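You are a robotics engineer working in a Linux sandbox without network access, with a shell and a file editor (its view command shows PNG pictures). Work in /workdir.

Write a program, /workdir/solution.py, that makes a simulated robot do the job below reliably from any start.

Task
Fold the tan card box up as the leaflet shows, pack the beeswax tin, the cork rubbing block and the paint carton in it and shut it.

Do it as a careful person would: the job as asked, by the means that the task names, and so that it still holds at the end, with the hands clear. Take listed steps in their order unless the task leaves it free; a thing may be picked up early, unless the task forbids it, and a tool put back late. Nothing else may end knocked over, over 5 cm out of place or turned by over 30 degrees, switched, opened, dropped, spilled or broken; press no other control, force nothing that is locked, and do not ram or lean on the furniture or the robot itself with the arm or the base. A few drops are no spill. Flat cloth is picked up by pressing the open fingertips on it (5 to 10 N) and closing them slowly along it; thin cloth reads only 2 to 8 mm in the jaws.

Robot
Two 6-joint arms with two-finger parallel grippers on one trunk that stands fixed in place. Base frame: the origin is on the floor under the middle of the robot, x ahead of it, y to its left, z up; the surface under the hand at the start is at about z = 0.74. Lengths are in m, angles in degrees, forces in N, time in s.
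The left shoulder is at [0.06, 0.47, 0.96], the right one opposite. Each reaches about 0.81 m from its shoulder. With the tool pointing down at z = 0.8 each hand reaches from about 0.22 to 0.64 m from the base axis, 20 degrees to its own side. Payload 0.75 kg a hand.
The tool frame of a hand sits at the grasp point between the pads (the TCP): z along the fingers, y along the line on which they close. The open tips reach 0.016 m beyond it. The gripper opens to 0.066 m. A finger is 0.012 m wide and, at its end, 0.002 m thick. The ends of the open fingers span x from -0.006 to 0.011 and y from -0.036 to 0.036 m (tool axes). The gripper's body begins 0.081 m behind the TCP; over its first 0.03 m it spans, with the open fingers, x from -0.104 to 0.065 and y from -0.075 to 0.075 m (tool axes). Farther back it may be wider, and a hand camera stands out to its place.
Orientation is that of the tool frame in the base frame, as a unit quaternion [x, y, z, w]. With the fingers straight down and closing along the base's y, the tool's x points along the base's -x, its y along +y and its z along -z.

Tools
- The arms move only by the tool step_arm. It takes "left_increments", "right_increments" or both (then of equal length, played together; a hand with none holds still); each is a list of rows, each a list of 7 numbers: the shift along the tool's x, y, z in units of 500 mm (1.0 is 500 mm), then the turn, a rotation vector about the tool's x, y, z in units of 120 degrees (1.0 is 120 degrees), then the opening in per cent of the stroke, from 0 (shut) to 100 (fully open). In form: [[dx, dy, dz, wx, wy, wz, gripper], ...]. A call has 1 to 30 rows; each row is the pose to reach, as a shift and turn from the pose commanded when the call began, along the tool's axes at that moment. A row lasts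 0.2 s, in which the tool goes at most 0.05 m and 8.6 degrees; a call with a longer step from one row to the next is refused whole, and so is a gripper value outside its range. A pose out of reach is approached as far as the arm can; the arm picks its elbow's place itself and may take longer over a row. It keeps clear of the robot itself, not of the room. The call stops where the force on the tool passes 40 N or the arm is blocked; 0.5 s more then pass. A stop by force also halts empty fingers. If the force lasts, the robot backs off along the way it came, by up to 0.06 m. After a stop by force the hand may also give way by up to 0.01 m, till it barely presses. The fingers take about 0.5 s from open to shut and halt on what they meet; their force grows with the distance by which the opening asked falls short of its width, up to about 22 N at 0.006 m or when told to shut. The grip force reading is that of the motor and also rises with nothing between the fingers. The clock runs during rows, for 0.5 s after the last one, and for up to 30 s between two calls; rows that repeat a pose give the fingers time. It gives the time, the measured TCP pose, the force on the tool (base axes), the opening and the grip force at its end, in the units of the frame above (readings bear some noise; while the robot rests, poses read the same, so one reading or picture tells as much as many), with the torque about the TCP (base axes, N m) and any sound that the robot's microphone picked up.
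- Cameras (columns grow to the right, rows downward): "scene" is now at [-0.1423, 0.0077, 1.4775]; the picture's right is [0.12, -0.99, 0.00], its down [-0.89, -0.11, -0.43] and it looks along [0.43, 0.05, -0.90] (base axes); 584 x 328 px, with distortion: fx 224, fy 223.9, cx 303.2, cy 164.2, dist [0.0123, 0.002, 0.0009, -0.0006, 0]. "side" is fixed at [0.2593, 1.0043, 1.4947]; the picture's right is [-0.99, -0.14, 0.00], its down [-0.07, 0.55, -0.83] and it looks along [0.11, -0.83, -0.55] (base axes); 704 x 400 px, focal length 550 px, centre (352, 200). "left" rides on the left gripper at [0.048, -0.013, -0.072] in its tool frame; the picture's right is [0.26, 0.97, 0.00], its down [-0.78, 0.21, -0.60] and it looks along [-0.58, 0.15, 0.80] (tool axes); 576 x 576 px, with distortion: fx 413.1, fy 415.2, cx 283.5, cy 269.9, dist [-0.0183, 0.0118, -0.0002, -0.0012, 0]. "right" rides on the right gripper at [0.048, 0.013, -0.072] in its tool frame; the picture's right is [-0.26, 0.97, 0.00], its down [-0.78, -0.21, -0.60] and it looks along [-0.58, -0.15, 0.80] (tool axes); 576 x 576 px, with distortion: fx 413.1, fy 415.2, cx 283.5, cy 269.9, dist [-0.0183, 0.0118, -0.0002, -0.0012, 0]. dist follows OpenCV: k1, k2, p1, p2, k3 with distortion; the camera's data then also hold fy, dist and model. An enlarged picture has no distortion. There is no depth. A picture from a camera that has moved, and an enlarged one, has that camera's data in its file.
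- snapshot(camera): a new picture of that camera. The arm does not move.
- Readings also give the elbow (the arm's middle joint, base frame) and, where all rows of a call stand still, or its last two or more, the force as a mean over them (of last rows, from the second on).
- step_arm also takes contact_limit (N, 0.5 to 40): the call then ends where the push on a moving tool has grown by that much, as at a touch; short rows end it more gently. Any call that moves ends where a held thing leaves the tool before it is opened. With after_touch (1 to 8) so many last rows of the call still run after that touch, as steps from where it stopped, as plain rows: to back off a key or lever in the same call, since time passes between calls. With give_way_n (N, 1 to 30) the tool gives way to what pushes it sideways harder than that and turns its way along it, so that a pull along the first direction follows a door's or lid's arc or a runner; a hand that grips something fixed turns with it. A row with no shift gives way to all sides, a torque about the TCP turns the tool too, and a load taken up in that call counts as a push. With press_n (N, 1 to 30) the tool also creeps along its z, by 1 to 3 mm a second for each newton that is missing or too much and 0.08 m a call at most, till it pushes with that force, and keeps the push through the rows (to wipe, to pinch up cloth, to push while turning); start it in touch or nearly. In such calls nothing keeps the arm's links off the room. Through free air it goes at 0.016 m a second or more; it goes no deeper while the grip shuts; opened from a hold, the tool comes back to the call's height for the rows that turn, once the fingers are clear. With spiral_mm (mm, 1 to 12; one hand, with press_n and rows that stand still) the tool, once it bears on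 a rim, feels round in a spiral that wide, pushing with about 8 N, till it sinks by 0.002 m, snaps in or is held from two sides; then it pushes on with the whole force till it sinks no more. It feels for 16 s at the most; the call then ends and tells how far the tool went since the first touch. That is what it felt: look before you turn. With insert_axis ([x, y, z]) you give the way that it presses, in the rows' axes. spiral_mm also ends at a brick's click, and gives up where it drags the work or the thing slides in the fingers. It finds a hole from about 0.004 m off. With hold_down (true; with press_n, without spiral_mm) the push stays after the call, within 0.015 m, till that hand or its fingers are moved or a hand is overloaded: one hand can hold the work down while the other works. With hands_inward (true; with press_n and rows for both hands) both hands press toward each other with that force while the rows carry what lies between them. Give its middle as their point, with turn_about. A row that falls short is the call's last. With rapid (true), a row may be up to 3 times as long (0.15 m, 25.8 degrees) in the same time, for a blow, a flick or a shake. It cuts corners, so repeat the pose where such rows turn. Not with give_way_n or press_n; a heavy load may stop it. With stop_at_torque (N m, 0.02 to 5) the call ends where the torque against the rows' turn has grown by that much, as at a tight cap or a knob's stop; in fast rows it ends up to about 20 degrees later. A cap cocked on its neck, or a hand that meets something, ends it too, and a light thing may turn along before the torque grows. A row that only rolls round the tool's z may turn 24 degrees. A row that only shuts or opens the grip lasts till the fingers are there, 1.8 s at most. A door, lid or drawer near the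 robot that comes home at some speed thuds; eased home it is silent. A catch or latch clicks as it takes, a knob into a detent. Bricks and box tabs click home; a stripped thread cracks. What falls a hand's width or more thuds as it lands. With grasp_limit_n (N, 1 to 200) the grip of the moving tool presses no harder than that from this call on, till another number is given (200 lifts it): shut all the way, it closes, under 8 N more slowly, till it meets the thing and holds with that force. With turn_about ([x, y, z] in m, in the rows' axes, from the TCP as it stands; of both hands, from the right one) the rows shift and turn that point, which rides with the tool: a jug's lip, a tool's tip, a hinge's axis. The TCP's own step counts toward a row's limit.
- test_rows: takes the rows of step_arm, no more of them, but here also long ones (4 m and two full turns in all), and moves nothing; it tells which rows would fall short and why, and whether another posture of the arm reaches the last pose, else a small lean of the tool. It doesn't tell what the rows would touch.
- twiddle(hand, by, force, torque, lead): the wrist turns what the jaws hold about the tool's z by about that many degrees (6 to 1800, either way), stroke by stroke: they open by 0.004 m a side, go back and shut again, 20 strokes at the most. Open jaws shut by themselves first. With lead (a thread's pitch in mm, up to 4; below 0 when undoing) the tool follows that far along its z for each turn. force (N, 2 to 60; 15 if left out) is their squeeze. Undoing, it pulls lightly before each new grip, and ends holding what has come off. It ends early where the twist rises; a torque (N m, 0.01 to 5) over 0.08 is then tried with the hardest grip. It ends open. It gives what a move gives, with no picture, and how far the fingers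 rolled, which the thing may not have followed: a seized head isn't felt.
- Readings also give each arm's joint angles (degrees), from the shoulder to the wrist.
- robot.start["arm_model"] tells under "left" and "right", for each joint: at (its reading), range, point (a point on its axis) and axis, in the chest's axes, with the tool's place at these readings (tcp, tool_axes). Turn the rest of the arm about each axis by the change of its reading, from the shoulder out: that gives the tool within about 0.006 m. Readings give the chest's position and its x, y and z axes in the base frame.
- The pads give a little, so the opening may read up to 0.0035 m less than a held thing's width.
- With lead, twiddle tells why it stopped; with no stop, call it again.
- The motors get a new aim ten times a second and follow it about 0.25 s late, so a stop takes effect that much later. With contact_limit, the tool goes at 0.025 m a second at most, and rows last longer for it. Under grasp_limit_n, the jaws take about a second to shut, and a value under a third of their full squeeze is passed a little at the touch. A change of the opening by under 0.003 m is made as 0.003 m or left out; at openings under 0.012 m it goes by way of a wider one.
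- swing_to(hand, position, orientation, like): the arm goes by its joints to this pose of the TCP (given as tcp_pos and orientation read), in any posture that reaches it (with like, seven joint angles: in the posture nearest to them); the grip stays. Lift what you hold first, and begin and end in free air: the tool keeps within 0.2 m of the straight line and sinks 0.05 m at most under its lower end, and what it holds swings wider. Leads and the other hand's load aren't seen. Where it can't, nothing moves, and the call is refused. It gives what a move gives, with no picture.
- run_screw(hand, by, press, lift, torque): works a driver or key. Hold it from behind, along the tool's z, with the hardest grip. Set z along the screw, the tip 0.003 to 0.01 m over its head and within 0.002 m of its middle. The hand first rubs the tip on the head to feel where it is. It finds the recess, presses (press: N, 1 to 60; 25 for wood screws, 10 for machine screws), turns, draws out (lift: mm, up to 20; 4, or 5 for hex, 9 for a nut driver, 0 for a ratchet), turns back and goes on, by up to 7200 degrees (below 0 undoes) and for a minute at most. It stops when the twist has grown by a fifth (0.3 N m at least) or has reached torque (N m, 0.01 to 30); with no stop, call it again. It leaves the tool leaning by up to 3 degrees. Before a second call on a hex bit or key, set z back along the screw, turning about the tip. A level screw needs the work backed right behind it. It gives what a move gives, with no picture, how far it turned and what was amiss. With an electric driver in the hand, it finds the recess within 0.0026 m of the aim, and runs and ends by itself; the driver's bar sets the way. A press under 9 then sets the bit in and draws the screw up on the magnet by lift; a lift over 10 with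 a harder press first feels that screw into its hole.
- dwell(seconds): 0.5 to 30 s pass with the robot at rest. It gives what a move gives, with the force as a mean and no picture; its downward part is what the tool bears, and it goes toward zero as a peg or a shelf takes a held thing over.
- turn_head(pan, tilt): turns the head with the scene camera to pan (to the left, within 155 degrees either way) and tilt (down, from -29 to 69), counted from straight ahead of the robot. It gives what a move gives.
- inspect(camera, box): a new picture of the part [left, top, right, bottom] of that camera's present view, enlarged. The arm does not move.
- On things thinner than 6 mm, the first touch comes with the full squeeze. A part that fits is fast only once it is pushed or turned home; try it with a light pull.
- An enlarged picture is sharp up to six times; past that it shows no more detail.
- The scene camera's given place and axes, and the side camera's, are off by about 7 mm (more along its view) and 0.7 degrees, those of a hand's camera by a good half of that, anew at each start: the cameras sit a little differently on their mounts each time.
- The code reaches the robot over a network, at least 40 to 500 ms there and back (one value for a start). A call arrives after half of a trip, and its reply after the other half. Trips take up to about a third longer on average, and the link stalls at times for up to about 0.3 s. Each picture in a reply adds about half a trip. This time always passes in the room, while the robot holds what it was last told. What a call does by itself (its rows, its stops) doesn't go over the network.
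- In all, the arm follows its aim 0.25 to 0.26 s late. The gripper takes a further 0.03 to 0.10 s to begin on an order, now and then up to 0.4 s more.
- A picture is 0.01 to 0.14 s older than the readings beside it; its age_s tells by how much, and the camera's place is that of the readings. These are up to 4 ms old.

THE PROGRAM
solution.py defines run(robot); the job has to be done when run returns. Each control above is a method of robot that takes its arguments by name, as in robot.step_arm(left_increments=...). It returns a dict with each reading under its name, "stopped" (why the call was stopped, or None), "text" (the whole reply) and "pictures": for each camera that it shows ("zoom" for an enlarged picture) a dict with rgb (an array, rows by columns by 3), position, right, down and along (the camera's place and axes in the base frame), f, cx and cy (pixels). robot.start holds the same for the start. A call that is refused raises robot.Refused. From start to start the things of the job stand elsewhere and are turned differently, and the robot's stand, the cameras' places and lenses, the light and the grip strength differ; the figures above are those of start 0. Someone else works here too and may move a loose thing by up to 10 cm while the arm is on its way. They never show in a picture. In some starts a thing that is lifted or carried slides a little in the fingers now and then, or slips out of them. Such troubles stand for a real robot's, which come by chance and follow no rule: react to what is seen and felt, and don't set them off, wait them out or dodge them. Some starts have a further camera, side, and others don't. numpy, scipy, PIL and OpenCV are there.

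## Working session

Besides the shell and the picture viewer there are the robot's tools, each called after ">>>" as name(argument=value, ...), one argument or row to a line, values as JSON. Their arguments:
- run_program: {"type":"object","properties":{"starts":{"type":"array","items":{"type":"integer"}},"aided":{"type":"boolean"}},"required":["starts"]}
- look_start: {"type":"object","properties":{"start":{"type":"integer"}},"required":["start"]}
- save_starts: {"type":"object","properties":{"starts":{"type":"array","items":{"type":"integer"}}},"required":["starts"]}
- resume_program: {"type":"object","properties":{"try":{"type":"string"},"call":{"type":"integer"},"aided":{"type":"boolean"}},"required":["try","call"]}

Start 0 reads:
clock: 0.0
left_tcp_pos: [0.3666, 0.2624, 1.0578]
left_orientation: [0.0, 1.0, 0.003, -0.003]
left_contact_force: [-0.5, -0.7, 0.0]
left_torque: [-0.01, -0.01, 0.0]
left_gripper_width: 0.0659
left_finger_force: 0.0
left_joint angles: [34.1, 2.4, 0.0, 87.6, 0.0, 90.6, 34.0]
left_elbow: [0.12, 0.43, 1.2572]
right_tcp_pos: [0.3338, -0.1185, 0.9804]
right_orientation: [-0.001, 1.0, -0.005, -0.003]
right_contact_force: [-0.8, 0.7, -0.6]
right_torque: [0.01, -0.01, 0.02]
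right_gripper_width: 0.0659
right_finger_force: 0.1
right_joint angles: [52.1, 18.4, 0.0, 80.3, -0.1, 81.9, 52.0]
right_elbow: [0.1529, -0.3512, 1.2259]
chest position: [0.0002, -0.0001, 0.96]
chest axes: [[1.0, 0.0, 0.0], [0.0, 1.0, 0.0], [0.0, 0.0, 1.0]]
head pan, tilt: [6.8, 64.2]
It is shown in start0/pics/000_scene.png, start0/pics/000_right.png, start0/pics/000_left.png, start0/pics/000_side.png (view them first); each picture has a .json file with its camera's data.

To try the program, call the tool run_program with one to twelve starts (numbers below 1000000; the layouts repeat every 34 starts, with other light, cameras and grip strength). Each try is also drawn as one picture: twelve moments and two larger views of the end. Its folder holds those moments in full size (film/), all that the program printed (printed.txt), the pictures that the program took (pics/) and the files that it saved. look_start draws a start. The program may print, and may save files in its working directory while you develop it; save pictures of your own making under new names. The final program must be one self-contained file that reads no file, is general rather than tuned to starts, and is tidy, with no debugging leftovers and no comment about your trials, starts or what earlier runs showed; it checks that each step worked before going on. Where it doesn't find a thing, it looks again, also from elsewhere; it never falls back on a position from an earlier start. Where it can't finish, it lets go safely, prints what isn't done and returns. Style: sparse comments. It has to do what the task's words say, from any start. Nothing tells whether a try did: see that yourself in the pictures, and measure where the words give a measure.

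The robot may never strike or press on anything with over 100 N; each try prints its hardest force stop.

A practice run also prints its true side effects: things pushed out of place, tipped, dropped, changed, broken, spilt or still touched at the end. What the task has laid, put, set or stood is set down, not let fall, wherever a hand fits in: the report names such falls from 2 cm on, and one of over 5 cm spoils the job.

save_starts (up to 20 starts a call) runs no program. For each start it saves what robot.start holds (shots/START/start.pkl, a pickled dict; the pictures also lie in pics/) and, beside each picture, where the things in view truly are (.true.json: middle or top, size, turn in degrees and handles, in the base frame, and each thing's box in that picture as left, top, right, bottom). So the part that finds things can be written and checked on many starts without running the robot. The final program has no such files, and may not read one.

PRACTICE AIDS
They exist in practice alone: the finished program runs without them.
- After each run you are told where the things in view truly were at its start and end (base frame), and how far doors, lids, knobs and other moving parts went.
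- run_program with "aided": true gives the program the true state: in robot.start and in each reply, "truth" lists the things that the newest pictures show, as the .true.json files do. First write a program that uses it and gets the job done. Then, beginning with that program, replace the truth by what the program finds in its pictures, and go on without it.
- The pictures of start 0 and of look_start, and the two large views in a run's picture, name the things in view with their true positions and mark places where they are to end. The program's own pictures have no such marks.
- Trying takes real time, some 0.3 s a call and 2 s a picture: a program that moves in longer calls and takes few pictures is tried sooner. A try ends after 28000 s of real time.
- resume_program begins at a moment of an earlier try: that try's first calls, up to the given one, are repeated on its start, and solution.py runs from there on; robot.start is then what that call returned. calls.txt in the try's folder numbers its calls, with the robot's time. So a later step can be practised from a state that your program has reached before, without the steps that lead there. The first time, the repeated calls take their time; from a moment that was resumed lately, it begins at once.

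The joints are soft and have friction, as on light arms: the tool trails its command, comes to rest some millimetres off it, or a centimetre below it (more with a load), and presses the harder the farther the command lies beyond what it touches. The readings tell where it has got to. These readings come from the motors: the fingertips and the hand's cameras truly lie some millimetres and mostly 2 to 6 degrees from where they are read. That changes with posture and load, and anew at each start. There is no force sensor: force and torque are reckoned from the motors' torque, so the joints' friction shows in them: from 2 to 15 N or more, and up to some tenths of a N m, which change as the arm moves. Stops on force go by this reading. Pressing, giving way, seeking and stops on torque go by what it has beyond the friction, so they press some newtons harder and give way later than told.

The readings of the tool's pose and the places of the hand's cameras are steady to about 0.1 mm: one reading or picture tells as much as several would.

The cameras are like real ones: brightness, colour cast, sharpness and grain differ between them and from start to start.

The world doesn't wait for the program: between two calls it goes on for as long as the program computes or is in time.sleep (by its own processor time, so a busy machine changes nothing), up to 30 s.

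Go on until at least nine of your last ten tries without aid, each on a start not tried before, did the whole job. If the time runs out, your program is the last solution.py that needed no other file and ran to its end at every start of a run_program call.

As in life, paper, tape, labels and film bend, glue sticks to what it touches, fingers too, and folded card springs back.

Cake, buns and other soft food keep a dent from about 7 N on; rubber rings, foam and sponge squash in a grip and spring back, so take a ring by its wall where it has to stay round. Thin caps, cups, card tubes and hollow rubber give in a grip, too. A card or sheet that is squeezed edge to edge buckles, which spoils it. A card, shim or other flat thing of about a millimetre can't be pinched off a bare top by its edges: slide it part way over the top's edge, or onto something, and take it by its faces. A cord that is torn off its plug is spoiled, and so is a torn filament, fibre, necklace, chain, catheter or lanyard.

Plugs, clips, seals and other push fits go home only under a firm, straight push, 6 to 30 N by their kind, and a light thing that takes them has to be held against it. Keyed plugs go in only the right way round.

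```bash
cd /workdir; ls -laR . | head -50; nproc; free -g; python3 -c "import numpy, scipy, cv2, PIL; print(numpy.__version__, scipy.__version__, cv2.__version__, PIL.__version__)"; python3 --version
```

```text
.:
total 16
drwxr-xr-x  4 agent agent 4096 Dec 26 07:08 .
drwxr-xr-x 22 root  root  4096 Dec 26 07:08 ..
drwxr-xr-x  2 agent agent 4096 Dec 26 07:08 pics
drwxr-xr-x  3 agent agent 4096 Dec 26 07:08 start0

./pics:
total 8
drwxr-xr-x 2 agent agent 4096 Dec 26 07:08 .
drwxr-xr-x 4 agent agent 4096 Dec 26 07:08 ..

./start0:
total 12
drwxr-xr-x 3 agent agent 4096 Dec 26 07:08 .
drwxr-xr-x 4 agent agent 4096 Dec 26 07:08 ..
drwxr-xr-x 2 agent agent 4096 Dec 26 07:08 pics

./start0/pics:
total 1488
drwxr-xr-x 2 agent agent   4096 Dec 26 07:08 .
drwxr-xr-x 3 agent agent   4096 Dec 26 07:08 ..
-rw-r--r-- 1 agent agent    276 Jan  1  1970 000_left.json
-rw-r--r-- 1 agent agent 411144 Jan  1  1970 000_left.png
-rw-r--r-- 1 agent agent    280 Jan  1  1970 000_right.json
-rw-r--r-- 1 agent agent 360129 Jan  1  1970 000_right.png
-rw-r--r-- 1 agent agent    275 Jan  1  1970 000_scene.json
-rw-r--r-- 1 agent agent 282460 Jan  1  1970 000_scene.png
-rw-r--r-- 1 agent agent    198 Jan  1  1970 000_side.json
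-rw-r--r-- 1 agent agent 438443 Jan  1  1970 000_side.png
2
               total        used        free      shared  buff/cache   available
Mem:               3           0           3           0           0           3
Swap:              0           0           0
2.3.5 1.16.1 4.12.0 12.3.0
Python 3.13.15
```

View /workdir/start0/pics/000_scene.png

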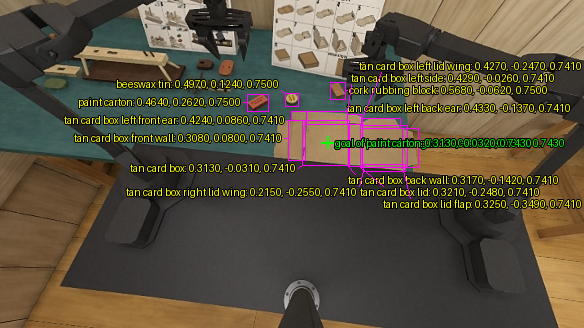

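View /workdir/start0/pics/000_right.png

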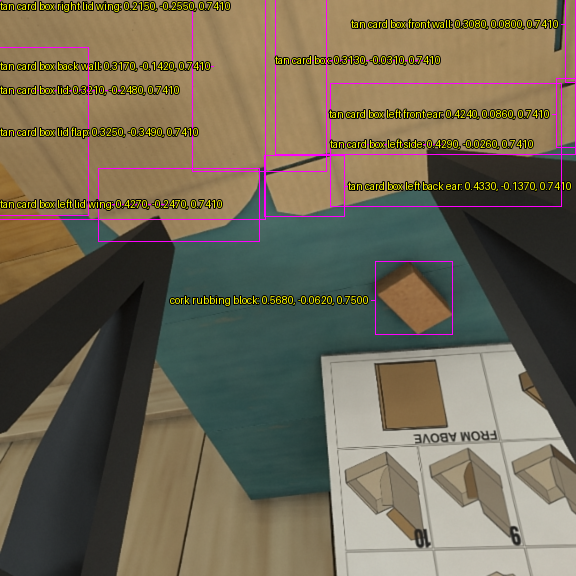

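View /workdir/start0/pics/000_left.png

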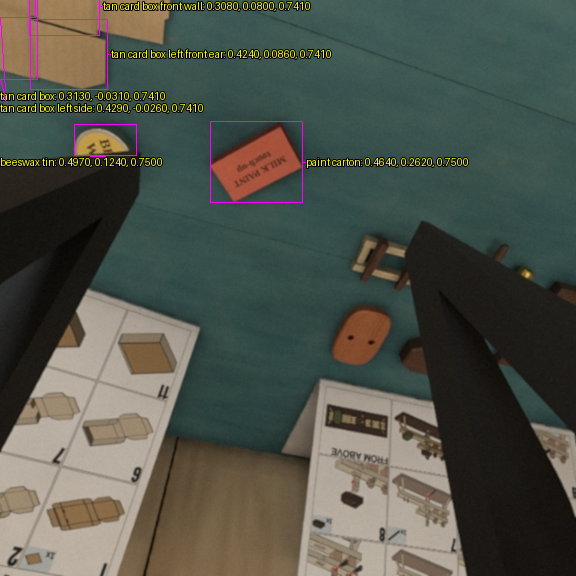

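View /workdir/start0/pics/000_side.png

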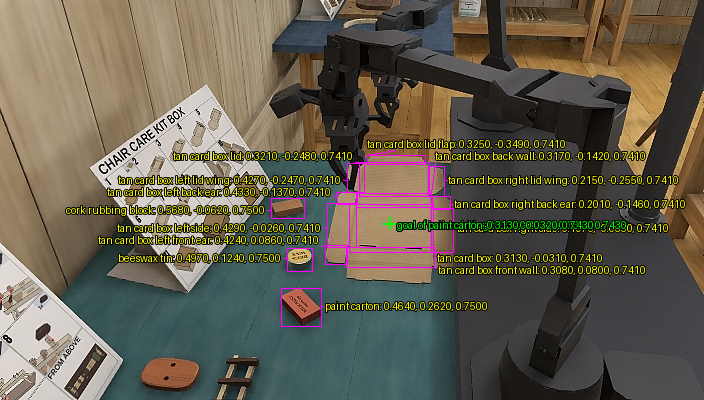

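>>> save_starts(
  starts=[0,1,2,3,4,5,6,7,8,9,10,11,12,13,14,15,16,17,18,19],
)

```text
shots/0: start.pkl, pics/000_scene.true.json, pics/000_right.true.json, pics/000_left.true.json, pics/000_side.true.json
shots/1: start.pkl, pics/000_scene.true.json, pics/000_right.true.json, pics/000_left.true.json, pics/000_side.true.json
shots/2: start.pkl, pics/000_scene.true.json, pics/000_right.true.json, pics/000_left.true.json, pics/000_side.true.json
shots/3: start.pkl, pics/000_scene.true.json, pics/000_right.true.json, pics/000_left.true.json, pics/000_side.true.json
shots/4: start.pkl, pics/000_scene.true.json, pics/000_right.true.json, pics/000_left.true.json, pics/000_side.true.json
shots/5: start.pkl, pics/000_scene.true.json, pics/000_right.true.json, pics/000_left.true.json, pics/000_side.true.json
shots/6: start.pkl, pics/000_scene.true.json, pics/000_right.true.json, pics/000_left.true.json, pics/000_side.true.json
shots/7: start.pkl, pics/000_scene.true.json, pics/000_right.true.json, pics/000_left.true.json, pics/000_side.true.json
shots/8: start.pkl, pics/000_scene.true.json, pics/000_right.true.json, pics/000_left.true.json, pics/000_side.true.json
shots/9: start.pkl, pics/000_scene.true.json, pics/000_right.true.json, pics/000_left.true.json, pics/000_side.true.json
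shots/10: start.pkl, pics/000_scene.true.json, pics/000_right.true.json, pics/000_left.true.json, pics/000_side.true.json
shots/11: start.pkl, pics/000_scene.true.json, pics/000_right.true.json, pics/000_left.true.json, pics/000_side.true.json
shots/12: start.pkl, pics/000_scene.true.json, pics/000_right.true.json, pics/000_left.true.json, pics/000_side.true.json
shots/13: start.pkl, pics/000_scene.true.json, pics/000_right.true.json, pics/000_left.true.json, pics/000_side.true.json
shots/14: start.pkl, pics/000_scene.true.json, pics/000_right.true.json, pics/000_left.true.json, pics/000_side.true.json
shots/15: start.pkl, pics/000_scene.true.json, pics/000_right.true.json, pics/000_left.true.json, pics/000_side.true.json
shots/16: start.pkl, pics/000_scene.true.json, pics/000_right.true.json, pics/000_left.true.json, pics/000_side.true.json
shots/17: start.pkl, pics/000_scene.true.json, pics/000_right.true.json, pics/000_left.true.json, pics/000_side.true.json
shots/18: start.pkl, pics/000_scene.true.json, pics/000_right.true.json, pics/000_left.true.json, pics/000_side.true.json
shots/19: start.pkl, pics/000_scene.true.json, pics/000_right.true.json, pics/000_left.true.json, pics/000_side.true.json
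```

```bash
cd /workdir; cat start0/pics/*.json; ls -R shots | head -40
```

```text
{"position": [0.3188, 0.2494, 1.131], "right": [-0.2563, 0.9666, 0.0051], "down": [0.7799, 0.2037, 0.5919], "along": [0.5712, 0.1556, -0.806], "f": 413.1, "cx": 283.5, "cy": 269.9, "fy": 415.2, "dist": [-0.0183, 0.0118, -0.0002, -0.0012, 0], "model": "radial", "age_s": 0.044}{"position": [0.2857, -0.1051, 1.0526], "right": [0.2542, 0.9671, -0.0123], "down": [0.7792, -0.1972, 0.5948], "along": [0.5729, -0.1607, -0.8038], "f": 413.1, "cx": 283.5, "cy": 269.9, "fy": 415.2, "dist": [-0.0183, 0.0118, -0.0002, -0.0012, 0], "model": "radial", "age_s": 0.05}{"position": [-0.1423, 0.0077, 1.4775], "right": [0.1181, -0.993, 0.0], "down": [-0.8942, -0.1063, -0.4348], "along": [0.4318, 0.0513, -0.9005], "f": 224.0, "cx": 303.2, "cy": 164.2, "fy": 223.9, "dist": [0.0123, 0.002, 0.0009, -0.0006, 0], "model": "radial", "age_s": 0.039}{"position": [0.2593, 1.0043, 1.4947], "right": [-0.9908, -0.1356, 0.0], "down": [-0.0749, 0.547, -0.8338], "along": [0.1131, -0.8261, -0.5521], "f": 549.5, "cx": 352.0, "cy": 200.0, "age_s": 0.048}shots:
0
1
10
11
12
13
14
15
16
17
18
19
2
3
4
5
6
7
8
9

shots/0:
pics
start.pkl

shots/0/pics:
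000_left.json
000_left.png
000_left.true.json
000_right.json
000_right.png
000_right.true.json
000_scene.json
000_scene.png
000_scene.true.json
000_side.json
000_side.png
000_side.true.json
```

```bash
cd /workdir; cat shots/0/pics/000_scene.true.json; echo; python3 -c "
import pickle
s=pickle.load(open('shots/0/start.pkl','rb'))
for k,v in s.items():
    if k=='pictures':
        for c,p in v.items(): print(c,{a:(b if a!='rgb' else b.shape) for a,b in p.items()})
    else: print(k,repr(v))
"
```

```text
{"time_s": 0.0, "things": [{"name": "tan card box", "centre": [0.313, -0.031, 0.741], "size": [0.183, 0.173, 0.003], "yaw": -178.0, "tilt": 0, "foot_top_z": [0.74, 0.743], "box": [302, 120, 349, 165]}, {"name": "beeswax tin", "centre": [0.497, 0.124, 0.75], "size": [0.053, 0.053, 0.02], "yaw": 24.0, "tilt": 0, "foot_top_z": [0.74, 0.76], "box": [285, 93, 298, 106]}, {"name": "tan card box inside", "top": [0.313, -0.032, 0.743], "size": [0.156, 0.136], "yaw": -178.0}, {"name": "cork rubbing block", "centre": [0.568, -0.062, 0.75], "size": [0.07, 0.04, 0.02], "yaw": -152.0, "tilt": 0, "foot_top_z": [0.74, 0.76], "box": [330, 82, 345, 99]}, {"name": "paint carton", "centre": [0.464, 0.262, 0.75], "size": [0.075, 0.042, 0.02], "yaw": -45.0, "tilt": 0, "foot_top_z": [0.74, 0.76], "box": [247, 94, 268, 111]}, {"name": "tan card box back wall", "centre": [0.317, -0.142, 0.741], "moves": "turns", "axis": [-1.0, -0.04, 0.0], "pivot": [0.316, -0.117, 0.741], "now": -0.0, "shut_open": [90.0, 0.0], "box": [348, 124, 362, 166]}, {"name": "tan card box left back ear", "centre": [0.433, -0.137, 0.741], "handles": [[0.424, -0.158, 0.741]], "moves": "turns", "axis": [-1.0, -0.04, 0.0], "pivot": [0.433, -0.109, 0.741], "now": 0.0, "shut_open": [90.0, 0.0], "box": [347, 114, 361, 124]},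 {"name": "tan card box lid", "centre": [0.321, -0.248, 0.741], "moves": "turns", "axis": [-1.0, -0.04, 0.0], "pivot": [0.318, -0.166, 0.741], "now": 0.0, "shut_open": [90.0, 0.0], "box": [360, 125, 407, 167]}, {"name": "tan card box left side", "centre": [0.429, -0.026, 0.741], "moves": "turns", "axis": [0.04, -1.0, 0.0], "pivot": [0.404, -0.027, 0.741], "now": 0.0, "shut_open": [90.0, 0.0], "box": [306, 111, 347, 124]}, {"name": "tan card box right back ear", "centre": [0.201, -0.146, 0.741], "handles": [[0.206, -0.167, 0.741]], "moves": "turns", "axis": [-1.0, -0.04, 0.0], "pivot": [0.199, -0.118, 0.741], "now": 0.0, "shut_open": [90.0, 0.0]}, {"name": "tan card box left lid wing", "centre": [0.427, -0.247, 0.741], "handles": [[0.442, -0.258, 0.741]], "moves": "turns", "axis": [0.04, -1.0, 0.0], "pivot": [0.408, -0.244, 0.741], "now": 0.0, "shut_open": [90.0, 0.0], "box": [362, 118, 400, 128]}, {"name": "tan card box right side", "centre": [0.197, -0.035, 0.741], "moves": "turns", "axis": [-0.04, 1.0, 0.0], "pivot": [0.221, -0.034, 0.741], "now": 0.0, "shut_open": [90.0, 0.0]}, {"name": "tan card box right lid wing", "centre": [0.215, -0.255, 0.741], "handles": [[0.202, -0.267, 0.741]], "moves": "turns", "axis": [-0.04, 1.0, 0.0], "pivot": [0.234, -0.251, 0.741], "now": 0.0, "shut_open": [90.0, 0.0], "box": [363, 164, 405, 171]}, {"name": "tan card box front wall", "centre": [0.308, 0.08, 0.741], "moves": "turns", "axis": [1.0, 0.04, 0.0], "pivot": [0.309, 0.056, 0.741], "now": -0.0, "shut_open": [90.0, 0.0], "box": [288, 120, 305, 160]}, {"name": "tan card box left front ear", "centre": [0.424, 0.086, 0.741], "handles": [[0.413, 0.109, 0.741]], "moves": "turns", "axis": [1.0, 0.04, 0.0], "pivot": [0.426, 0.057, 0.741], "now": -0.0, "shut_open": [90.0, 0.0], "box": [291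, 111, 306, 120]}, {"name": "tan card box lid flap", "centre": [0.325, -0.349, 0.741], "handles": [[0.326, -0.362, 0.741]], "moves": "turns", "axis": [-1.0, -0.04, 0.0], "pivot": [0.324, -0.329, 0.741], "now": 0.0, "shut_open": [90.0, 0.0], "box": [402, 128, 418, 167]}]}
stopped None
text 'clock: 0.0\nleft_tcp_pos: [0.3666, 0.2624, 1.0578]\nleft_orientation: [0.0, 1.0, 0.003, -0.003]\nleft_contact_force: [-0.5, -0.7, 0.0]\nleft_torque: [-0.01, -0.01, 0.0]\nleft_gripper_width: 0.0659\nleft_finger_force: 0.0\nleft_joint angles: [34.1, 2.4, 0.0, 87.6, 0.0, 90.6, 34.0]\nleft_elbow: [0.12, 0.43, 1.2572]\nright_tcp_pos: [0.3338, -0.1185, 0.9804]\nright_orientation: [-0.001, 1.0, -0.005, -0.003]\nright_contact_force: [-0.8, 0.7, -0.6]\nright_torque: [0.01, -0.01, 0.02]\nright_gripper_width: 0.0659\nright_finger_force: 0.1\nright_joint angles: [52.1, 18.4, 0.0, 80.3, -0.1, 81.9, 52.0]\nright_elbow: [0.1529, -0.3512, 1.2259]\nchest position: [0.0002, -0.0001, 0.96]\nchest axes: [[1.0, 0.0, 0.0], [0.0, 1.0, 0.0], [0.0, 0.0, 1.0]]\nhead pan, tilt: [6.8, 64.2]'
clock 0.0
left_tcp_pos [0.3666, 0.2624, 1.0578]
left_orientation [0.0, 1.0, 0.003, -0.003]
left_contact_force [-0.5, -0.7, 0.0]
left_torque [-0.01, -0.01, 0.0]
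left_gripper_width 0.0659
left_finger_force 0.0
left_joint angles [34.1, 2.4, 0.0, 87.6, 0.0, 90.6, 34.0]
left_elbow [0.12, 0.43, 1.2572]
right_tcp_pos [0.3338, -0.1185, 0.9804]
right_orientation [-0.001, 1.0, -0.005, -0.003]
right_contact_force [-0.8, 0.7, -0.6]
right_torque [0.01, -0.01, 0.02]
right_gripper_width 0.0659
right_finger_force 0.1
right_joint angles [52.1, 18.4, 0.0, 80.3, -0.1, 81.9, 52.0]
right_elbow [0.1529, -0.3512, 1.2259]
chest position [0.0002, -0.0001, 0.96]
chest axes [[1.0, 0.0, 0.0], [0.0, 1.0, 0.0], [0.0, 0.0, 1.0]]
head pan, tilt [6.8, 64.2]
scene {'position': array([-0.1423,  0.0077,  1.4775]), 'right': array([ 0.1181, -0.993 ,  0.    ]), 'down': array([-0.8942, -0.1063, -0.4348]), 'along': array([ 0.4318,  0.0513, -0.9005]), 'f': 224.0, 'cx': 303.2, 'cy': 164.2, 'fy': 223.9, 'dist': array([ 0.0123,  0.002 ,  0.0009, -0.0006,  0.    ]), 'model': 'radial', 'age_s': 0.039, 'rgb': (328, 584, 3)}
right {'position': array([ 0.2857, -0.1051,  1.0526]), 'right': array([ 0.2542,  0.9671, -0.0123]), 'down': array([ 0.7792, -0.1972,  0.5948]), 'along': array([ 0.5729, -0.1607, -0.8038]), 'f': 413.1, 'cx': 283.5, 'cy': 269.9, 'fy': 415.2, 'dist': array([-0.0183,  0.0118, -0.0002, -0.0012,  0.    ]), 'model': 'radial', 'age_s': 0.05, 'rgb': (576, 576, 3)}
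left {'position': array([0.3188, 0.2494, 1.131 ]), 'right': array([-0.2563,  0.9666,  0.0051]), 'down': array([0.7799, 0.2037, 0.5919]), 'along': array([ 0.5712,  0.1556, -0.806 ]), 'f': 413.1, 'cx': 283.5, 'cy': 269.9, 'fy': 415.2, 'dist': array([-0.0183,  0.0118, -0.0002, -0.0012,  0.    ]), 'model': 'radial', 'age_s': 0.044, 'rgb': (576, 576, 3)}
side {'position': array([0.2593, 1.0043, 1.4947]), 'right': array([-0.9908, -0.1356,  0.    ]), 'down': array([-0.0749,  0.547 , -0.8338]), 'along': array([ 0.1131, -0.8261, -0.5521]), 'f': 549.5, 'cx': 352.0, 'cy': 200.0, 'age_s': 0.048, 'rgb': (400, 704, 3)}
arm_model {'left': {'at': [34.1, 2.41, 0.0, 87.55, 0.03, 90.58, 34.02], 'range': [[-175.0, 175.0], [-104.0, 70.0], [0.0, 0.0], [2.0, 178.0], [-175.0, 175.0], [-105.0, 126.0], [-175.0, 175.0]], 'point': [[0.06, 0.47, -0.048], [0.06, 0.47, 0.0], [0.06, 0.47, 0.0], [0.1197, 0.4296, 0.2972], [0.2853, 0.3175, 0.2974], [0.3681, 0.2614, 0.2975], [0.3673, 0.2619, 0.1927]], 'axis': [[0.0, 0.0, -1.0], [0.5606, 0.8281, 0.0], [0.0, 0.0, 0.0], [0.5606, 0.8281, 0.0], [-0.8281, 0.5606, -0.0007], [0.5606, 0.8281, -0.0005], [0.0081, -0.0049, 1.0]], 'slides': [False, False, False, False, False, False, False], 'tcp': [0.3666, 0.2624, 0.0977], 'tool_axes': [[-1.0, 0.0006, 0.0073], [0.0006, 1.0, 0.0049], [-0.0073, 0.0049, -1.0]]}, 'right': {'at': [52.14, 18.41, 0.0, 80.33, -0.07, 81.93, 52.04], 'range': [[-175.0, 175.0], [-104.0, 70.0], [0.0, 0.0], [2.0, 178.0], [-175.0, 175.0], [-105.0, 126.0], [-175.0, 175.0]], 'point': [[0.06, -0.47, -0.0481], [0.06, -0.47, 0.0], [0.06, -0.47, 0.0], [0.1528, -0.3506, 0.2659], [0.2741, -0.1945, 0.2355], [0.3348, -0.1165, 0.2203], [0.3342, -0.1176, 0.1155]], 'axis': [[0.0, 0.0, 1.0], [-0.7895, 0.6138, 0.0], [0.0, 0.0, 0.0], [-0.7895, 0.6138, 0.0], [0.6067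, 0.7803, -0.1519], [-0.7896, 0.6136, -0.0012], [-0.0062, -0.0099, -0.9999]], 'slides': [False, False, False, False, False, False, False], 'tcp': [0.3337, -0.1185, 0.0205], 'tool_axes': [[-1.0, -0.0011, 0.0054], [-0.0012, 1.0, -0.0099], [-0.0054, -0.0099, -0.9999]]}}
```

>>> save_starts(
  starts=[20,21,22,23,24,25,26,27,28,29,30,31,32,33],
)

```text
shots/20: start.pkl, pics/000_scene.true.json, pics/000_right.true.json, pics/000_left.true.json, pics/000_side.true.json
shots/21: start.pkl, pics/000_scene.true.json, pics/000_right.true.json, pics/000_left.true.json, pics/000_side.true.json
shots/22: start.pkl, pics/000_scene.true.json, pics/000_right.true.json, pics/000_left.true.json, pics/000_side.true.json
shots/23: start.pkl, pics/000_scene.true.json, pics/000_right.true.json, pics/000_left.true.json, pics/000_side.true.json
shots/24: start.pkl, pics/000_scene.true.json, pics/000_right.true.json, pics/000_left.true.json, pics/000_side.true.json
shots/25: start.pkl, pics/000_scene.true.json, pics/000_right.true.json, pics/000_left.true.json, pics/000_side.true.json
shots/26: start.pkl, pics/000_scene.true.json, pics/000_right.true.json, pics/000_left.true.json, pics/000_side.true.json
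shots/27: start.pkl, pics/000_scene.true.json, pics/000_right.true.json, pics/000_left.true.json, pics/000_side.true.json
shots/28: start.pkl, pics/000_scene.true.json, pics/000_right.true.json, pics/000_left.true.json, pics/000_side.true.json
shots/29: start.pkl, pics/000_scene.true.json, pics/000_right.true.json, pics/000_left.true.json, pics/000_side.true.json
shots/30: start.pkl, pics/000_scene.true.json, pics/000_right.true.json, pics/000_left.true.json, pics/000_side.true.json
shots/31: start.pkl, pics/000_scene.true.json, pics/000_right.true.json, pics/000_left.true.json, pics/000_side.true.json
shots/32: start.pkl, pics/000_scene.true.json, pics/000_right.true.json, pics/000_left.true.json, pics/000_side.true.json
shots/33: start.pkl, pics/000_scene.true.json, pics/000_right.true.json, pics/000_left.true.json, pics/000_side.true.json
```

```bash
cd /workdir; cat > tab.py <<'E'
import json,pickle,glob
import numpy as np
for s in range(34):
    th={}
    for f in glob.glob(f'shots/{s}/pics/*.true.json'):
        for t in json.load(open(f))['things']: th[t['name']]=t
    st=pickle.load(open(f'shots/{s}/start.pkl','rb'))
    b=th['tan card box']
    print(s,b['centre'],b['size'],b['yaw'],'lid',th['tan card box lid']['centre'][:2],'|',' '.join(f"{n.split()[0]} {t['centre'][:2]} {t['size']} {t['yaw']}" for n,t in sorted(th.items()) if not n.startswith('tan')),list(st['pictures']),st['head pan, tilt'])
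E
python3 tab.py
python3 - <<'E'
import pickle,numpy as np
from PIL import Image
ims=[pickle.load(open(f'/workdir/shots/{s}/start.pkl','rb'))['pictures']['scene']['rgb'] for s in range(12)]
print([i.shape for i in ims])
W=Image.new('RGB',(584*3,328*4))
for k,i in enumerate(ims): W.paste(Image.fromarray(i),(584*(k%3),328*(k//3)))
W.save('/workdir/m.png')
E
```

```text
0 [0.313, -0.031, 0.741] [0.183, 0.173, 0.003] -178.0 lid [0.321, -0.248] | beeswax [0.497, 0.124] [0.053, 0.053, 0.02] 24.0 cork [0.568, -0.062] [0.07, 0.04, 0.02] -152.0 paint [0.464, 0.262] [0.075, 0.042, 0.02] -45.0 ['scene', 'right', 'left', 'side'] [6.8, 64.2]
1 [0.332, 0.065, 0.741] [0.183, 0.173, 0.003] -171.0 lid [0.366, -0.149] | beeswax [0.569, -0.133] [0.053, 0.053, 0.02] -36.0 cork [0.545, 0.017] [0.07, 0.04, 0.02] 175.0 paint [0.568, 0.26] [0.075, 0.042, 0.02] -86.0 ['scene', 'right', 'left', 'side'] [5.8, 55.5]
2 [0.374, -0.095, 0.741] [0.183, 0.173, 0.003] -173.0 lid [0.399, -0.311] | beeswax [0.59, -0.138] [0.053, 0.053, 0.02] 132.0 cork [0.596, 0.057] [0.07, 0.04, 0.02] 106.0 paint [0.486, 0.2] [0.075, 0.042, 0.02] 155.0 ['scene', 'right', 'left', 'side'] [24.4, 55.4]
3 [0.35, -0.019, 0.741] [0.183, 0.173, 0.003] 166.0 lid [0.299, -0.23] | beeswax [0.542, -0.214] [0.053, 0.053, 0.02] 15.0 cork [0.588, -0.096] [0.07, 0.04, 0.02] 95.0 paint [0.561, 0.052] [0.075, 0.042, 0.02] 58.0 ['scene', 'right', 'left', 'side'] [-19.3, 54.4]
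4 [0.326, 0.027, 0.741] [0.183, 0.173, 0.003] -175.0 lid [0.344, -0.189] | beeswax [0.567, -0.113] [0.053, 0.053, 0.02] -142.0 cork [0.519, 0.007] [0.07, 0.04, 0.02] 99.0 paint [0.542, 0.131] [0.075, 0.042, 0.02] 9.0 ['scene', 'right', 'left', 'side'] [-14.5, 58.0]
5 [0.342, -0.011, 0.741] [0.183, 0.173, 0.003] 174.0 lid [0.317, -0.227] | beeswax [0.539, -0.107] [0.053, 0.053, 0.02] 155.0 cork [0.564, 0.086] [0.07, 0.04, 0.02] -3.0 paint [0.62, 0.201] [0.075, 0.042, 0.02] -118.0 ['scene', 'right', 'left', 'side'] [-5.8, 64.2]
6 [0.344, -0.067, 0.741] [0.183, 0.173, 0.003] -154.0 lid [0.439, -0.262] | beeswax [0.553, -0.118] [0.053, 0.053, 0.02] -36.0 cork [0.553, 0.127] [0.07, 0.04, 0.02] 54.0 paint [0.515, 0.228] [0.075, 0.042, 0.02] 39.0 ['scene', 'right', 'left', 'side'] [-4.3, 52.3]
7 [0.382, -0.002, 0.741] [0.183, 0.173, 0.003] -179.0 lid [0.387, -0.22] | beeswax [0.594, -0.267] [0.053, 0.053, 0.02] 9.0 cork [0.614, -0.112] [0.07, 0.04, 0.02] 108.0 paint [0.589, 0.057] [0.075, 0.042, 0.02] -151.0 ['scene', 'right', 'left', 'side'] [14.4, 46.2]
8 [0.347, -0.032, 0.741] [0.183, 0.173, 0.003] 170.0 lid [0.31, -0.246] | beeswax [0.538, -0.017] [0.053, 0.053, 0.02] -103.0 cork [0.562, 0.132] [0.07, 0.04, 0.02] 54.0 paint [0.442, 0.273] [0.075, 0.042, 0.02] 119.0 ['scene', 'right', 'left', 'side'] [24.8, 58.6]
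9 [0.294, 0.06, 0.741] [0.183, 0.173, 0.003] -167.0 lid [0.343, -0.152] | beeswax [0.588, -0.172] [0.053, 0.053, 0.02] -162.0 cork [0.576, 0.127] [0.07, 0.04, 0.02] 93.0 paint [0.467, 0.292] [0.075, 0.042, 0.02] -164.0 ['scene', 'right', 'left', 'side'] [-4.5, 47.4]
10 [0.315, -0.008, 0.741] [0.183, 0.173, 0.003] -166.0 lid [0.369, -0.218] | beeswax [0.619, 0.262] [0.053, 0.053, 0.02] 56.0 cork [0.493, 0.173] [0.07, 0.04, 0.02] -143.0 paint [0.581, 0.012] [0.075, 0.042, 0.02] 80.0 ['scene', 'right', 'left', 'side'] [-7.6, 49.8]
11 [0.389, -0.073, 0.741] [0.183, 0.173, 0.003] 148.0 lid [0.274, -0.258] | beeswax [0.55, -0.26] [0.053, 0.053, 0.02] -99.0 cork [0.613, 0.153] [0.07, 0.04, 0.02] -149.0 paint [0.509, 0.17] [0.075, 0.042, 0.02] -71.0 ['scene', 'right', 'left', 'side'] [-10.7, 49.9]
12 [0.353, -0.076, 0.741] [0.183, 0.173, 0.003] -168.0 lid [0.399, -0.288] | beeswax [0.578, -0.116] [0.053, 0.053, 0.02] 103.0 cork [0.568, 0.001] [0.07, 0.04, 0.02] 168.0 paint [0.567, 0.122] [0.075, 0.042, 0.02] 33.0 ['scene', 'right', 'left', 'side'] [-1.3, 45.5]
13 [0.312, 0.097, 0.741] [0.183, 0.173, 0.003] -172.0 lid [0.341, -0.118] | beeswax [0.608, 0.234] [0.053, 0.053, 0.02] 35.0 cork [0.536, 0.008] [0.07, 0.04, 0.02] -74.0 paint [0.453, 0.323] [0.075, 0.042, 0.02] -46.0 tapered [0.532, 0.503] [0.008, 0.056, 0.015] -90.0 ['scene', 'right', 'left', 'side'] [25.7, 47.2]
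[(328, 584, 3), (328, 584, 3), (328, 584, 3), (328, 584, 3), (328, 584, 3), (328, 584, 3), (328, 584, 3), (328, 584, 3), (328, 584, 3), (328, 584, 3), (328, 584, 3), (328, 584, 3)]Traceback (most recent call last):
  File "/workdir/tab.py", line 9, in <module>
    print(s,b['centre'],b['size'],b['yaw'],'lid',th['tan card box lid']['centre'][:2],'|',' '.join(f"{n.split()[0]} {t['centre'][:2]} {t['size']} {t['yaw']}" for n,t in sorted(th.items()) if not n.startswith('tan')),list(st['pictures']),st['head pan, tilt'])
                                                 ~~^^^^^^^^^^^^^^^^^^^^
KeyError: 'tan card box lid'
```

View /workdir/m.png

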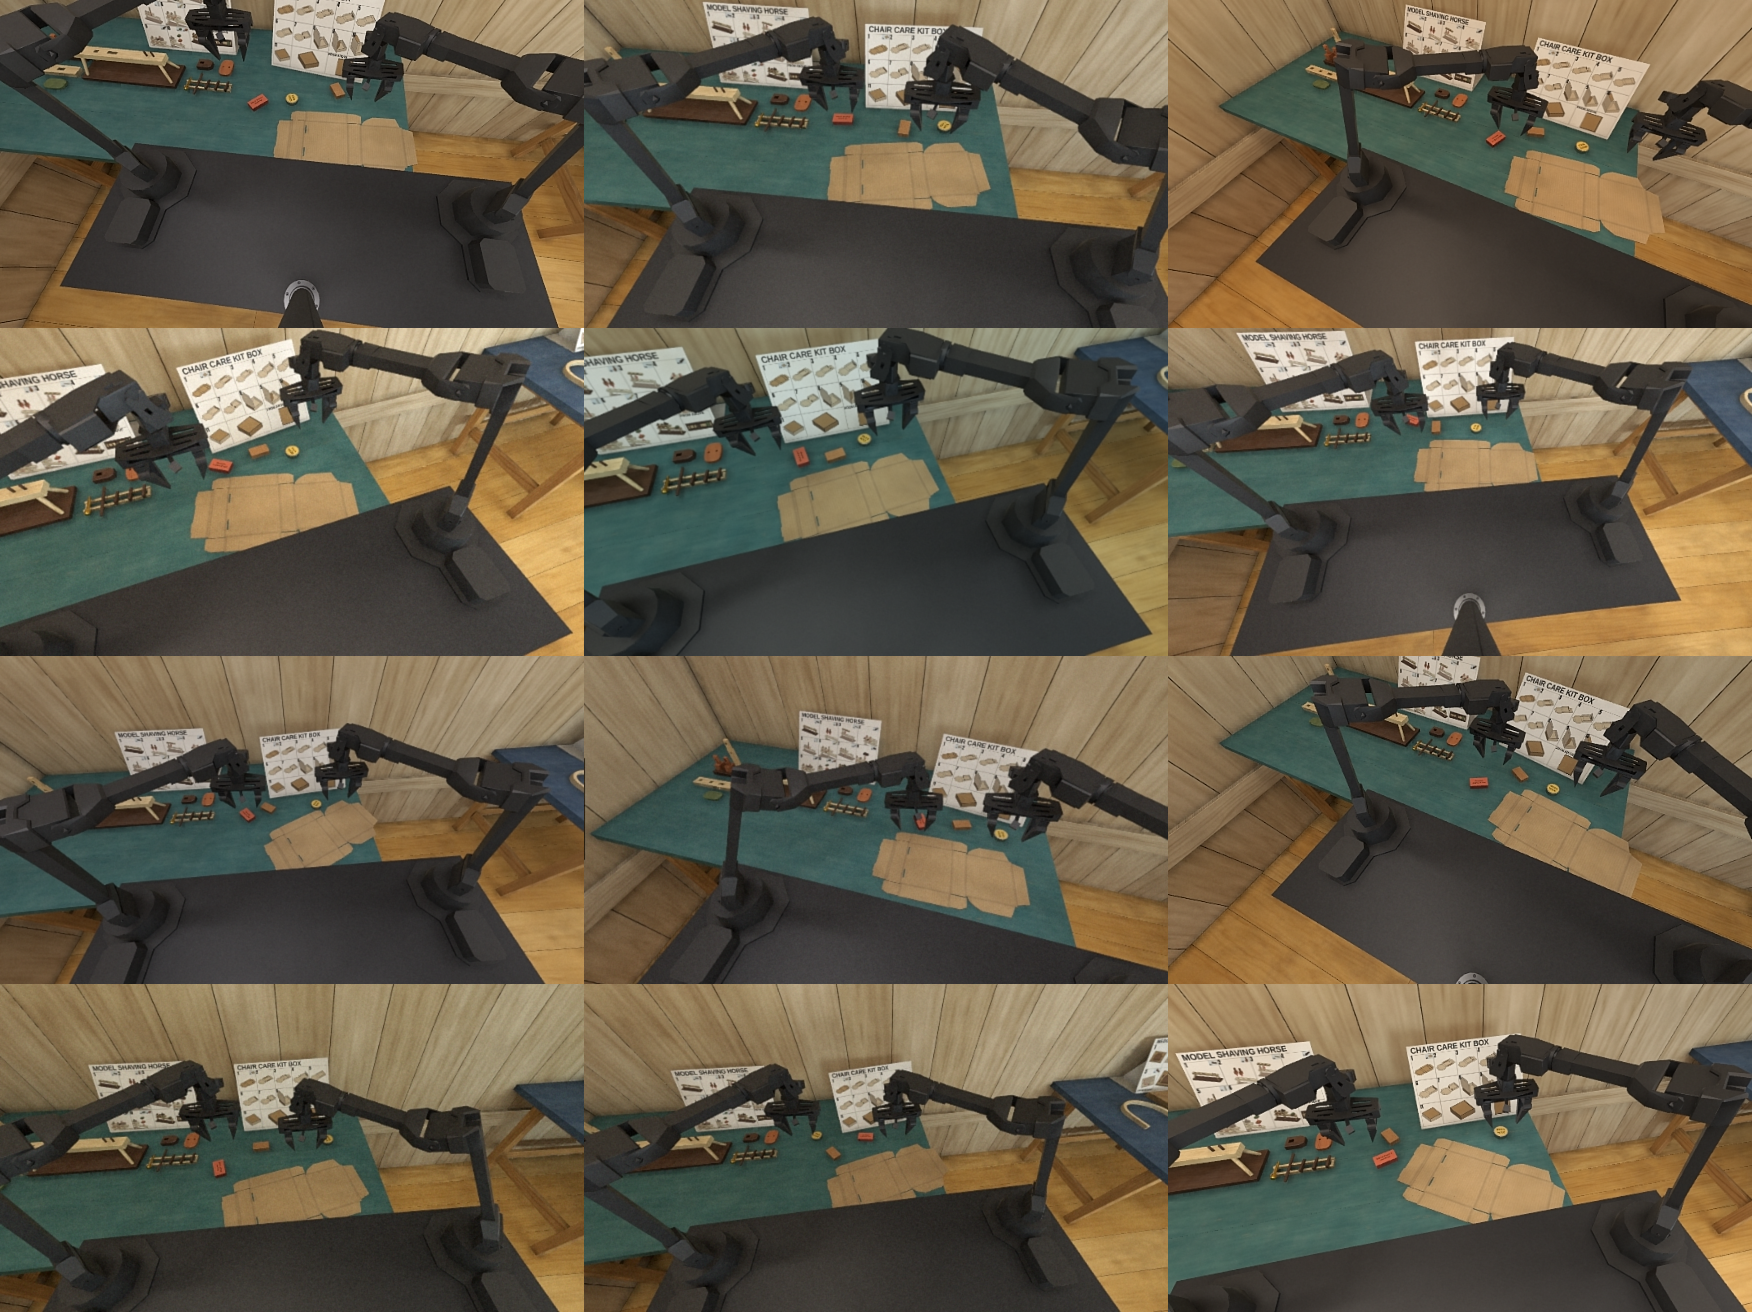

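```bash
cd /workdir; cat > tab.py <<'E'
import json,pickle,glob
import numpy as np
for s in range(34):
    th={}
    for f in glob.glob(f'shots/{s}/pics/*.true.json'):
        for t in json.load(open(f))['things']: th[t['name']]=t
    st=pickle.load(open(f'shots/{s}/start.pkl','rb'))
    b=th['tan card box']
    print(s,b['centre'],b['yaw'],'|',' '.join(f"{n.split()[0]} {t['centre'][:2]} {t['yaw']}" for n,t in sorted(th.items()) if not n.startswith('tan')),len(st['pictures']),st['left_tcp_pos'],st['right_tcp_pos'],st['chest position'])
E
python3 tab.py
python3 - <<'E'
import pickle,numpy as np
from PIL import Image
ims=[pickle.load(open(f'/workdir/shots/{s}/start.pkl','rb'))['pictures']['side']['rgb'] for s in range(6)]
print([i.shape for i in ims])
W=Image.new('RGB',(704*2,400*3))
for k,i in enumerate(ims): W.paste(Image.fromarray(i),(704*(k%2),400*(k//2)))
W.save('/workdir/m.png')
E
```

```text
0 [0.313, -0.031, 0.741] -178.0 | beeswax [0.497, 0.124] 24.0 cork [0.568, -0.062] -152.0 paint [0.464, 0.262] -45.0 4 [0.3666, 0.2624, 1.0578] [0.3338, -0.1185, 0.9804] [0.0002, -0.0001, 0.96]
1 [0.332, 0.065, 0.741] -171.0 | beeswax [0.569, -0.133] -36.0 cork [0.545, 0.017] 175.0 paint [0.568, 0.26] -86.0 4 [0.3687, 0.1975, 1.0144] [0.2849, -0.0534, 1.0489] [0.0, 0.0001, 0.96]
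2 [0.374, -0.095, 0.741] -173.0 | beeswax [0.59, -0.138] 132.0 cork [0.596, 0.057] 106.0 paint [0.486, 0.2] 155.0 4 [0.3334, 0.12, 1.0011] [0.4193, -0.2396, 0.9793] [-0.0001, -0.0001, 0.9601]
3 [0.35, -0.019, 0.741] 166.0 | beeswax [0.542, -0.214] 15.0 cork [0.588, -0.096] 95.0 paint [0.561, 0.052] 58.0 4 [0.2721, 0.1019, 1.058] [0.3991, -0.2317, 1.0119] [-0.0, -0.0001, 0.96]
4 [0.326, 0.027, 0.741] -175.0 | beeswax [0.567, -0.113] -142.0 cork [0.519, 0.007] 99.0 paint [0.542, 0.131] 9.0 4 [0.4074, 0.1803, 0.9666] [0.322, -0.1487, 1.0432] [-0.0001, -0.0002, 0.9599]
5 [0.342, -0.011, 0.741] 174.0 | beeswax [0.539, -0.107] 155.0 cork [0.564, 0.086] -3.0 paint [0.62, 0.201] -118.0 4 [0.3254, 0.1401, 0.9951] [0.3873, -0.1571, 0.9703] [0.0001, -0.0, 0.96]
6 [0.344, -0.067, 0.741] -154.0 | beeswax [0.553, -0.118] -36.0 cork [0.553, 0.127] 54.0 paint [0.515, 0.228] 39.0 4 [0.3178, 0.1565, 1.0378] [0.3217, -0.1472, 1.0468] [-0.0001, 0.0, 0.9598]
7 [0.382, -0.002, 0.741] -179.0 | beeswax [0.594, -0.267] 9.0 cork [0.614, -0.112] 108.0 paint [0.589, 0.057] -151.0 4 [0.3465, 0.0723, 0.9901] [0.3127, -0.1656, 1.0526] [0.0, -0.0, 0.9601]
8 [0.347, -0.032, 0.741] 170.0 | beeswax [0.538, -0.017] -103.0 cork [0.562, 0.132] 54.0 paint [0.442, 0.273] 119.0 4 [0.3667, 0.2007, 0.9946] [0.3449, -0.08, 1.0181] [-0.0002, -0.0, 0.96]
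9 [0.294, 0.06, 0.741] -167.0 | beeswax [0.588, -0.172] -162.0 cork [0.576, 0.127] 93.0 paint [0.467, 0.292] -164.0 4 [0.3676, 0.1988, 1.0352] [0.3498, -0.0536, 0.9867] [0.0, -0.0001, 0.9599]
10 [0.315, -0.008, 0.741] -166.0 | beeswax [0.619, 0.262] 56.0 cork [0.493, 0.173] -143.0 paint [0.581, 0.012] 80.0 4 [0.3626, 0.2089, 1.0392] [0.3391, -0.1016, 1.0174] [-0.0, 0.0001, 0.9601]
11 [0.389, -0.073, 0.741] 148.0 | beeswax [0.55, -0.26] -99.0 cork [0.613, 0.153] -149.0 paint [0.509, 0.17] -71.0 4 [0.3785, 0.1769, 1.0065] [0.3691, -0.1964, 1.0038] [-0.0001, -0.0, 0.9601]
12 [0.353, -0.076, 0.741] -168.0 | beeswax [0.578, -0.116] 103.0 cork [0.568, 0.001] 168.0 paint [0.567, 0.122] 33.0 4 [0.3258, 0.1401, 1.0154] [0.3233, -0.1447, 1.0536] [-0.0001, -0.0, 0.9599]
13 [0.312, 0.097, 0.741] -172.0 | beeswax [0.608, 0.234] 35.0 cork [0.536, 0.008] -74.0 paint [0.453, 0.323] -46.0 tapered [0.532, 0.503] -90.0 4 [0.4698, 0.3436, 0.978] [0.3536, -0.0193, 0.9764] [0.0001, 0.0002, 0.9601]
14 [0.358, -0.071, 0.741] -171.0 | beeswax [0.586, -0.057] 82.0 cork [0.551, 0.103] 9.0 paint [0.476, 0.194] 92.0 tapered [0.532, 0.411] -90.0 4 [0.3686, 0.1973, 0.9795] [0.3311, -0.125, 1.0471] [0.0, -0.0001, 0.96]
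15 [0.373, 0.022, 0.741] -170.0 | beeswax [0.556, -0.092] -113.0 cork [0.475, 0.252] 169.0 paint [0.548, 0.064] 111.0 4 [0.3661, 0.2031, 1.0324] [0.3453, -0.0769, 0.9675] [0.0001, -0.0, 0.96]
16 [0.336, -0.095, 0.741] -179.0 | beeswax [0.524, -0.339] 95.0 cork [0.53, -0.12] -95.0 paint [0.579, 0.116] 10.0 4 [0.3477, 0.0667, 0.9729] [0.377, -0.2728, 1.0317] [-0.0002, -0.0, 0.96]
17 [0.343, 0.082, 0.741] 166.0 | beeswax [0.568, 0.099] -76.0 cork [0.527, -0.024] 134.0 paint [0.572, 0.252] -176.0 tapered [0.532, 0.453] -90.0 4 [0.394, 0.307, 1.0] [0.3484, -0.0619, 1.0209] [0.0, -0.0001, 0.9599]
18 [0.349, 0.051, 0.741] -178.0 | beeswax [0.538, -0.079] 145.0 cork [0.534, -0.255] -75.0 paint [0.546, 0.095] -78.0 4 [0.3264, 0.1381, 1.0208] [0.3216, -0.1488, 1.0274] [-0.0001, -0.0001, 0.9599]
19 [0.331, -0.159, 0.741] -161.0 | beeswax [0.581, -0.205] -69.0 cork [0.577, -0.08] -28.0 paint [0.521, 0.067] 107.0 tapered [0.532, 0.311] -90.0 4 [0.3405, 0.0967, 1.0105] [0.3044, -0.1814, 1.0704] [-0.0, -0.0001, 0.9602]
20 [0.348, -0.057, 0.741] 166.0 | beeswax [0.594, 0.024] 148.0 cork [0.55, -0.195] 53.0 paint [0.52, 0.179] -169.0 4 [0.2689, 0.11, 1.0749] [0.3577, -0.2162, 1.063] [-0.0001, -0.0, 0.9602]
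21 [0.292, 0.075, 0.741] 162.0 | beeswax [0.55, 0.284] -34.0 cork [0.503, -0.181] 16.0 paint [0.561, 0.159] -171.0 4 [0.3634, 0.2084, 1.0514] [0.2789, -0.0778, 1.0713] [0.0, 0.0001, 0.9601]
22 [0.283, -0.014, 0.741] -164.0 | beeswax [0.549, -0.135] 44.0 cork [0.509, -0.007] -134.0 paint [0.581, 0.123] -81.0 4 [0.376, 0.183, 0.9683] [0.3323, -0.1224, 1.0293] [0.0, 0.0001, 0.96]
23 [0.345, 0.07, 0.741] -179.0 | beeswax [0.532, -0.18] 95.0 cork [0.548, -0.041] 154.0 paint [0.565, 0.154] -74.0 4 [0.3656, 0.2033, 1.0472] [0.335, -0.1138, 1.0079] [-0.0001, -0.0, 0.9601]
24 [0.375, 0.025, 0.741] 173.0 | beeswax [0.552, -0.259] 133.0 cork [0.601, -0.093] 67.0 paint [0.587, 0.087] -131.0 4 [0.3287, 0.1313, 1.0036] [0.3218, -0.1486, 1.0503] [-0.0001, 0.0002, 0.9599]
25 [0.342, -0.149, 0.741] 161.0 | beeswax [0.562, 0.025] 177.0 cork [0.605, -0.132] -32.0 paint [0.481, 0.129] -127.0 4 [0.2816, 0.0689, 1.0725] [0.3763, -0.2663, 1.0421] [0.0, 0.0002, 0.9601]
26 [0.313, 0.027, 0.741] -168.0 | beeswax [0.568, -0.14] 32.0 cork [0.505, 0.021] -80.0 paint [0.562, 0.135] -38.0 4 [0.3304, 0.1264, 0.9938] [0.3284, -0.1323, 1.0224] [-0.0, -0.0, 0.96]
27 [0.338, -0.063, 0.741] 174.0 | beeswax [0.558, -0.153] 82.0 cork [0.538, 0.134] 6.0 paint [0.43, 0.197] -50.0 4 [0.3225, 0.1469, 1.0127] [0.3341, -0.1172, 0.9992] [-0.0001, 0.0002, 0.9599]
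28 [0.288, -0.052, 0.741] 168.0 | beeswax [0.502, -0.18] -162.0 cork [0.513, -0.014] -173.0 paint [0.565, 0.083] -75.0 4 [0.3317, 0.125, 1.0533] [0.3165, -0.1589, 1.0416] [0.0001, -0.0001, 0.9601]
29 [0.339, -0.152, 0.741] -157.0 | beeswax [0.589, -0.223] 36.0 cork [0.564, -0.119] -104.0 paint [0.438, 0.11] 106.0 4 [0.2886, 0.0245, 1.0481] [0.4606, -0.334, 1.0186] [0.0001, 0.0001, 0.9601]
30 [0.323, -0.046, 0.741] -153.0 | beeswax [0.526, -0.013] -61.0 cork [0.514, 0.098] -7.0 paint [0.452, 0.258] 42.0 4 [0.3501, 0.228, 1.0705] [0.3446, -0.0788, 0.9746] [0.0, -0.0001, 0.9601]
31 [0.351, 0.149, 0.741] -167.0 | beeswax [0.555, -0.131] 74.0 cork [0.577, 0.173] -77.0 paint [0.588, 0.281] 26.0 4 [0.3686, 0.3372, 1.039] [0.2892, -0.0246, 1.0726] [-0.0, -0.0001, 0.9599]
32 [0.325, -0.054, 0.741] 156.0 | beeswax [0.533, -0.142] -3.0 cork [0.589, 0.04] 92.0 paint [0.597, 0.177] 13.0 4 [0.3387, 0.1042, 1.0214] [0.3203, -0.1518, 1.0246] [-0.0001, 0.0001, 0.9599]
33 [0.365, -0.023, 0.741] -169.0 | beeswax [0.573, -0.066] -72.0 cork [0.646, 0.108] -64.0 paint [0.554, 0.177] 59.0 4 [0.3207, 0.1516, 1.0664] [0.2752, -0.0911, 1.0716] [0.0001, -0.0001, 0.96]
[(400, 704, 3), (400, 704, 3), (400, 704, 3), (400, 704, 3), (400, 704, 3), (400, 704, 3)]
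```

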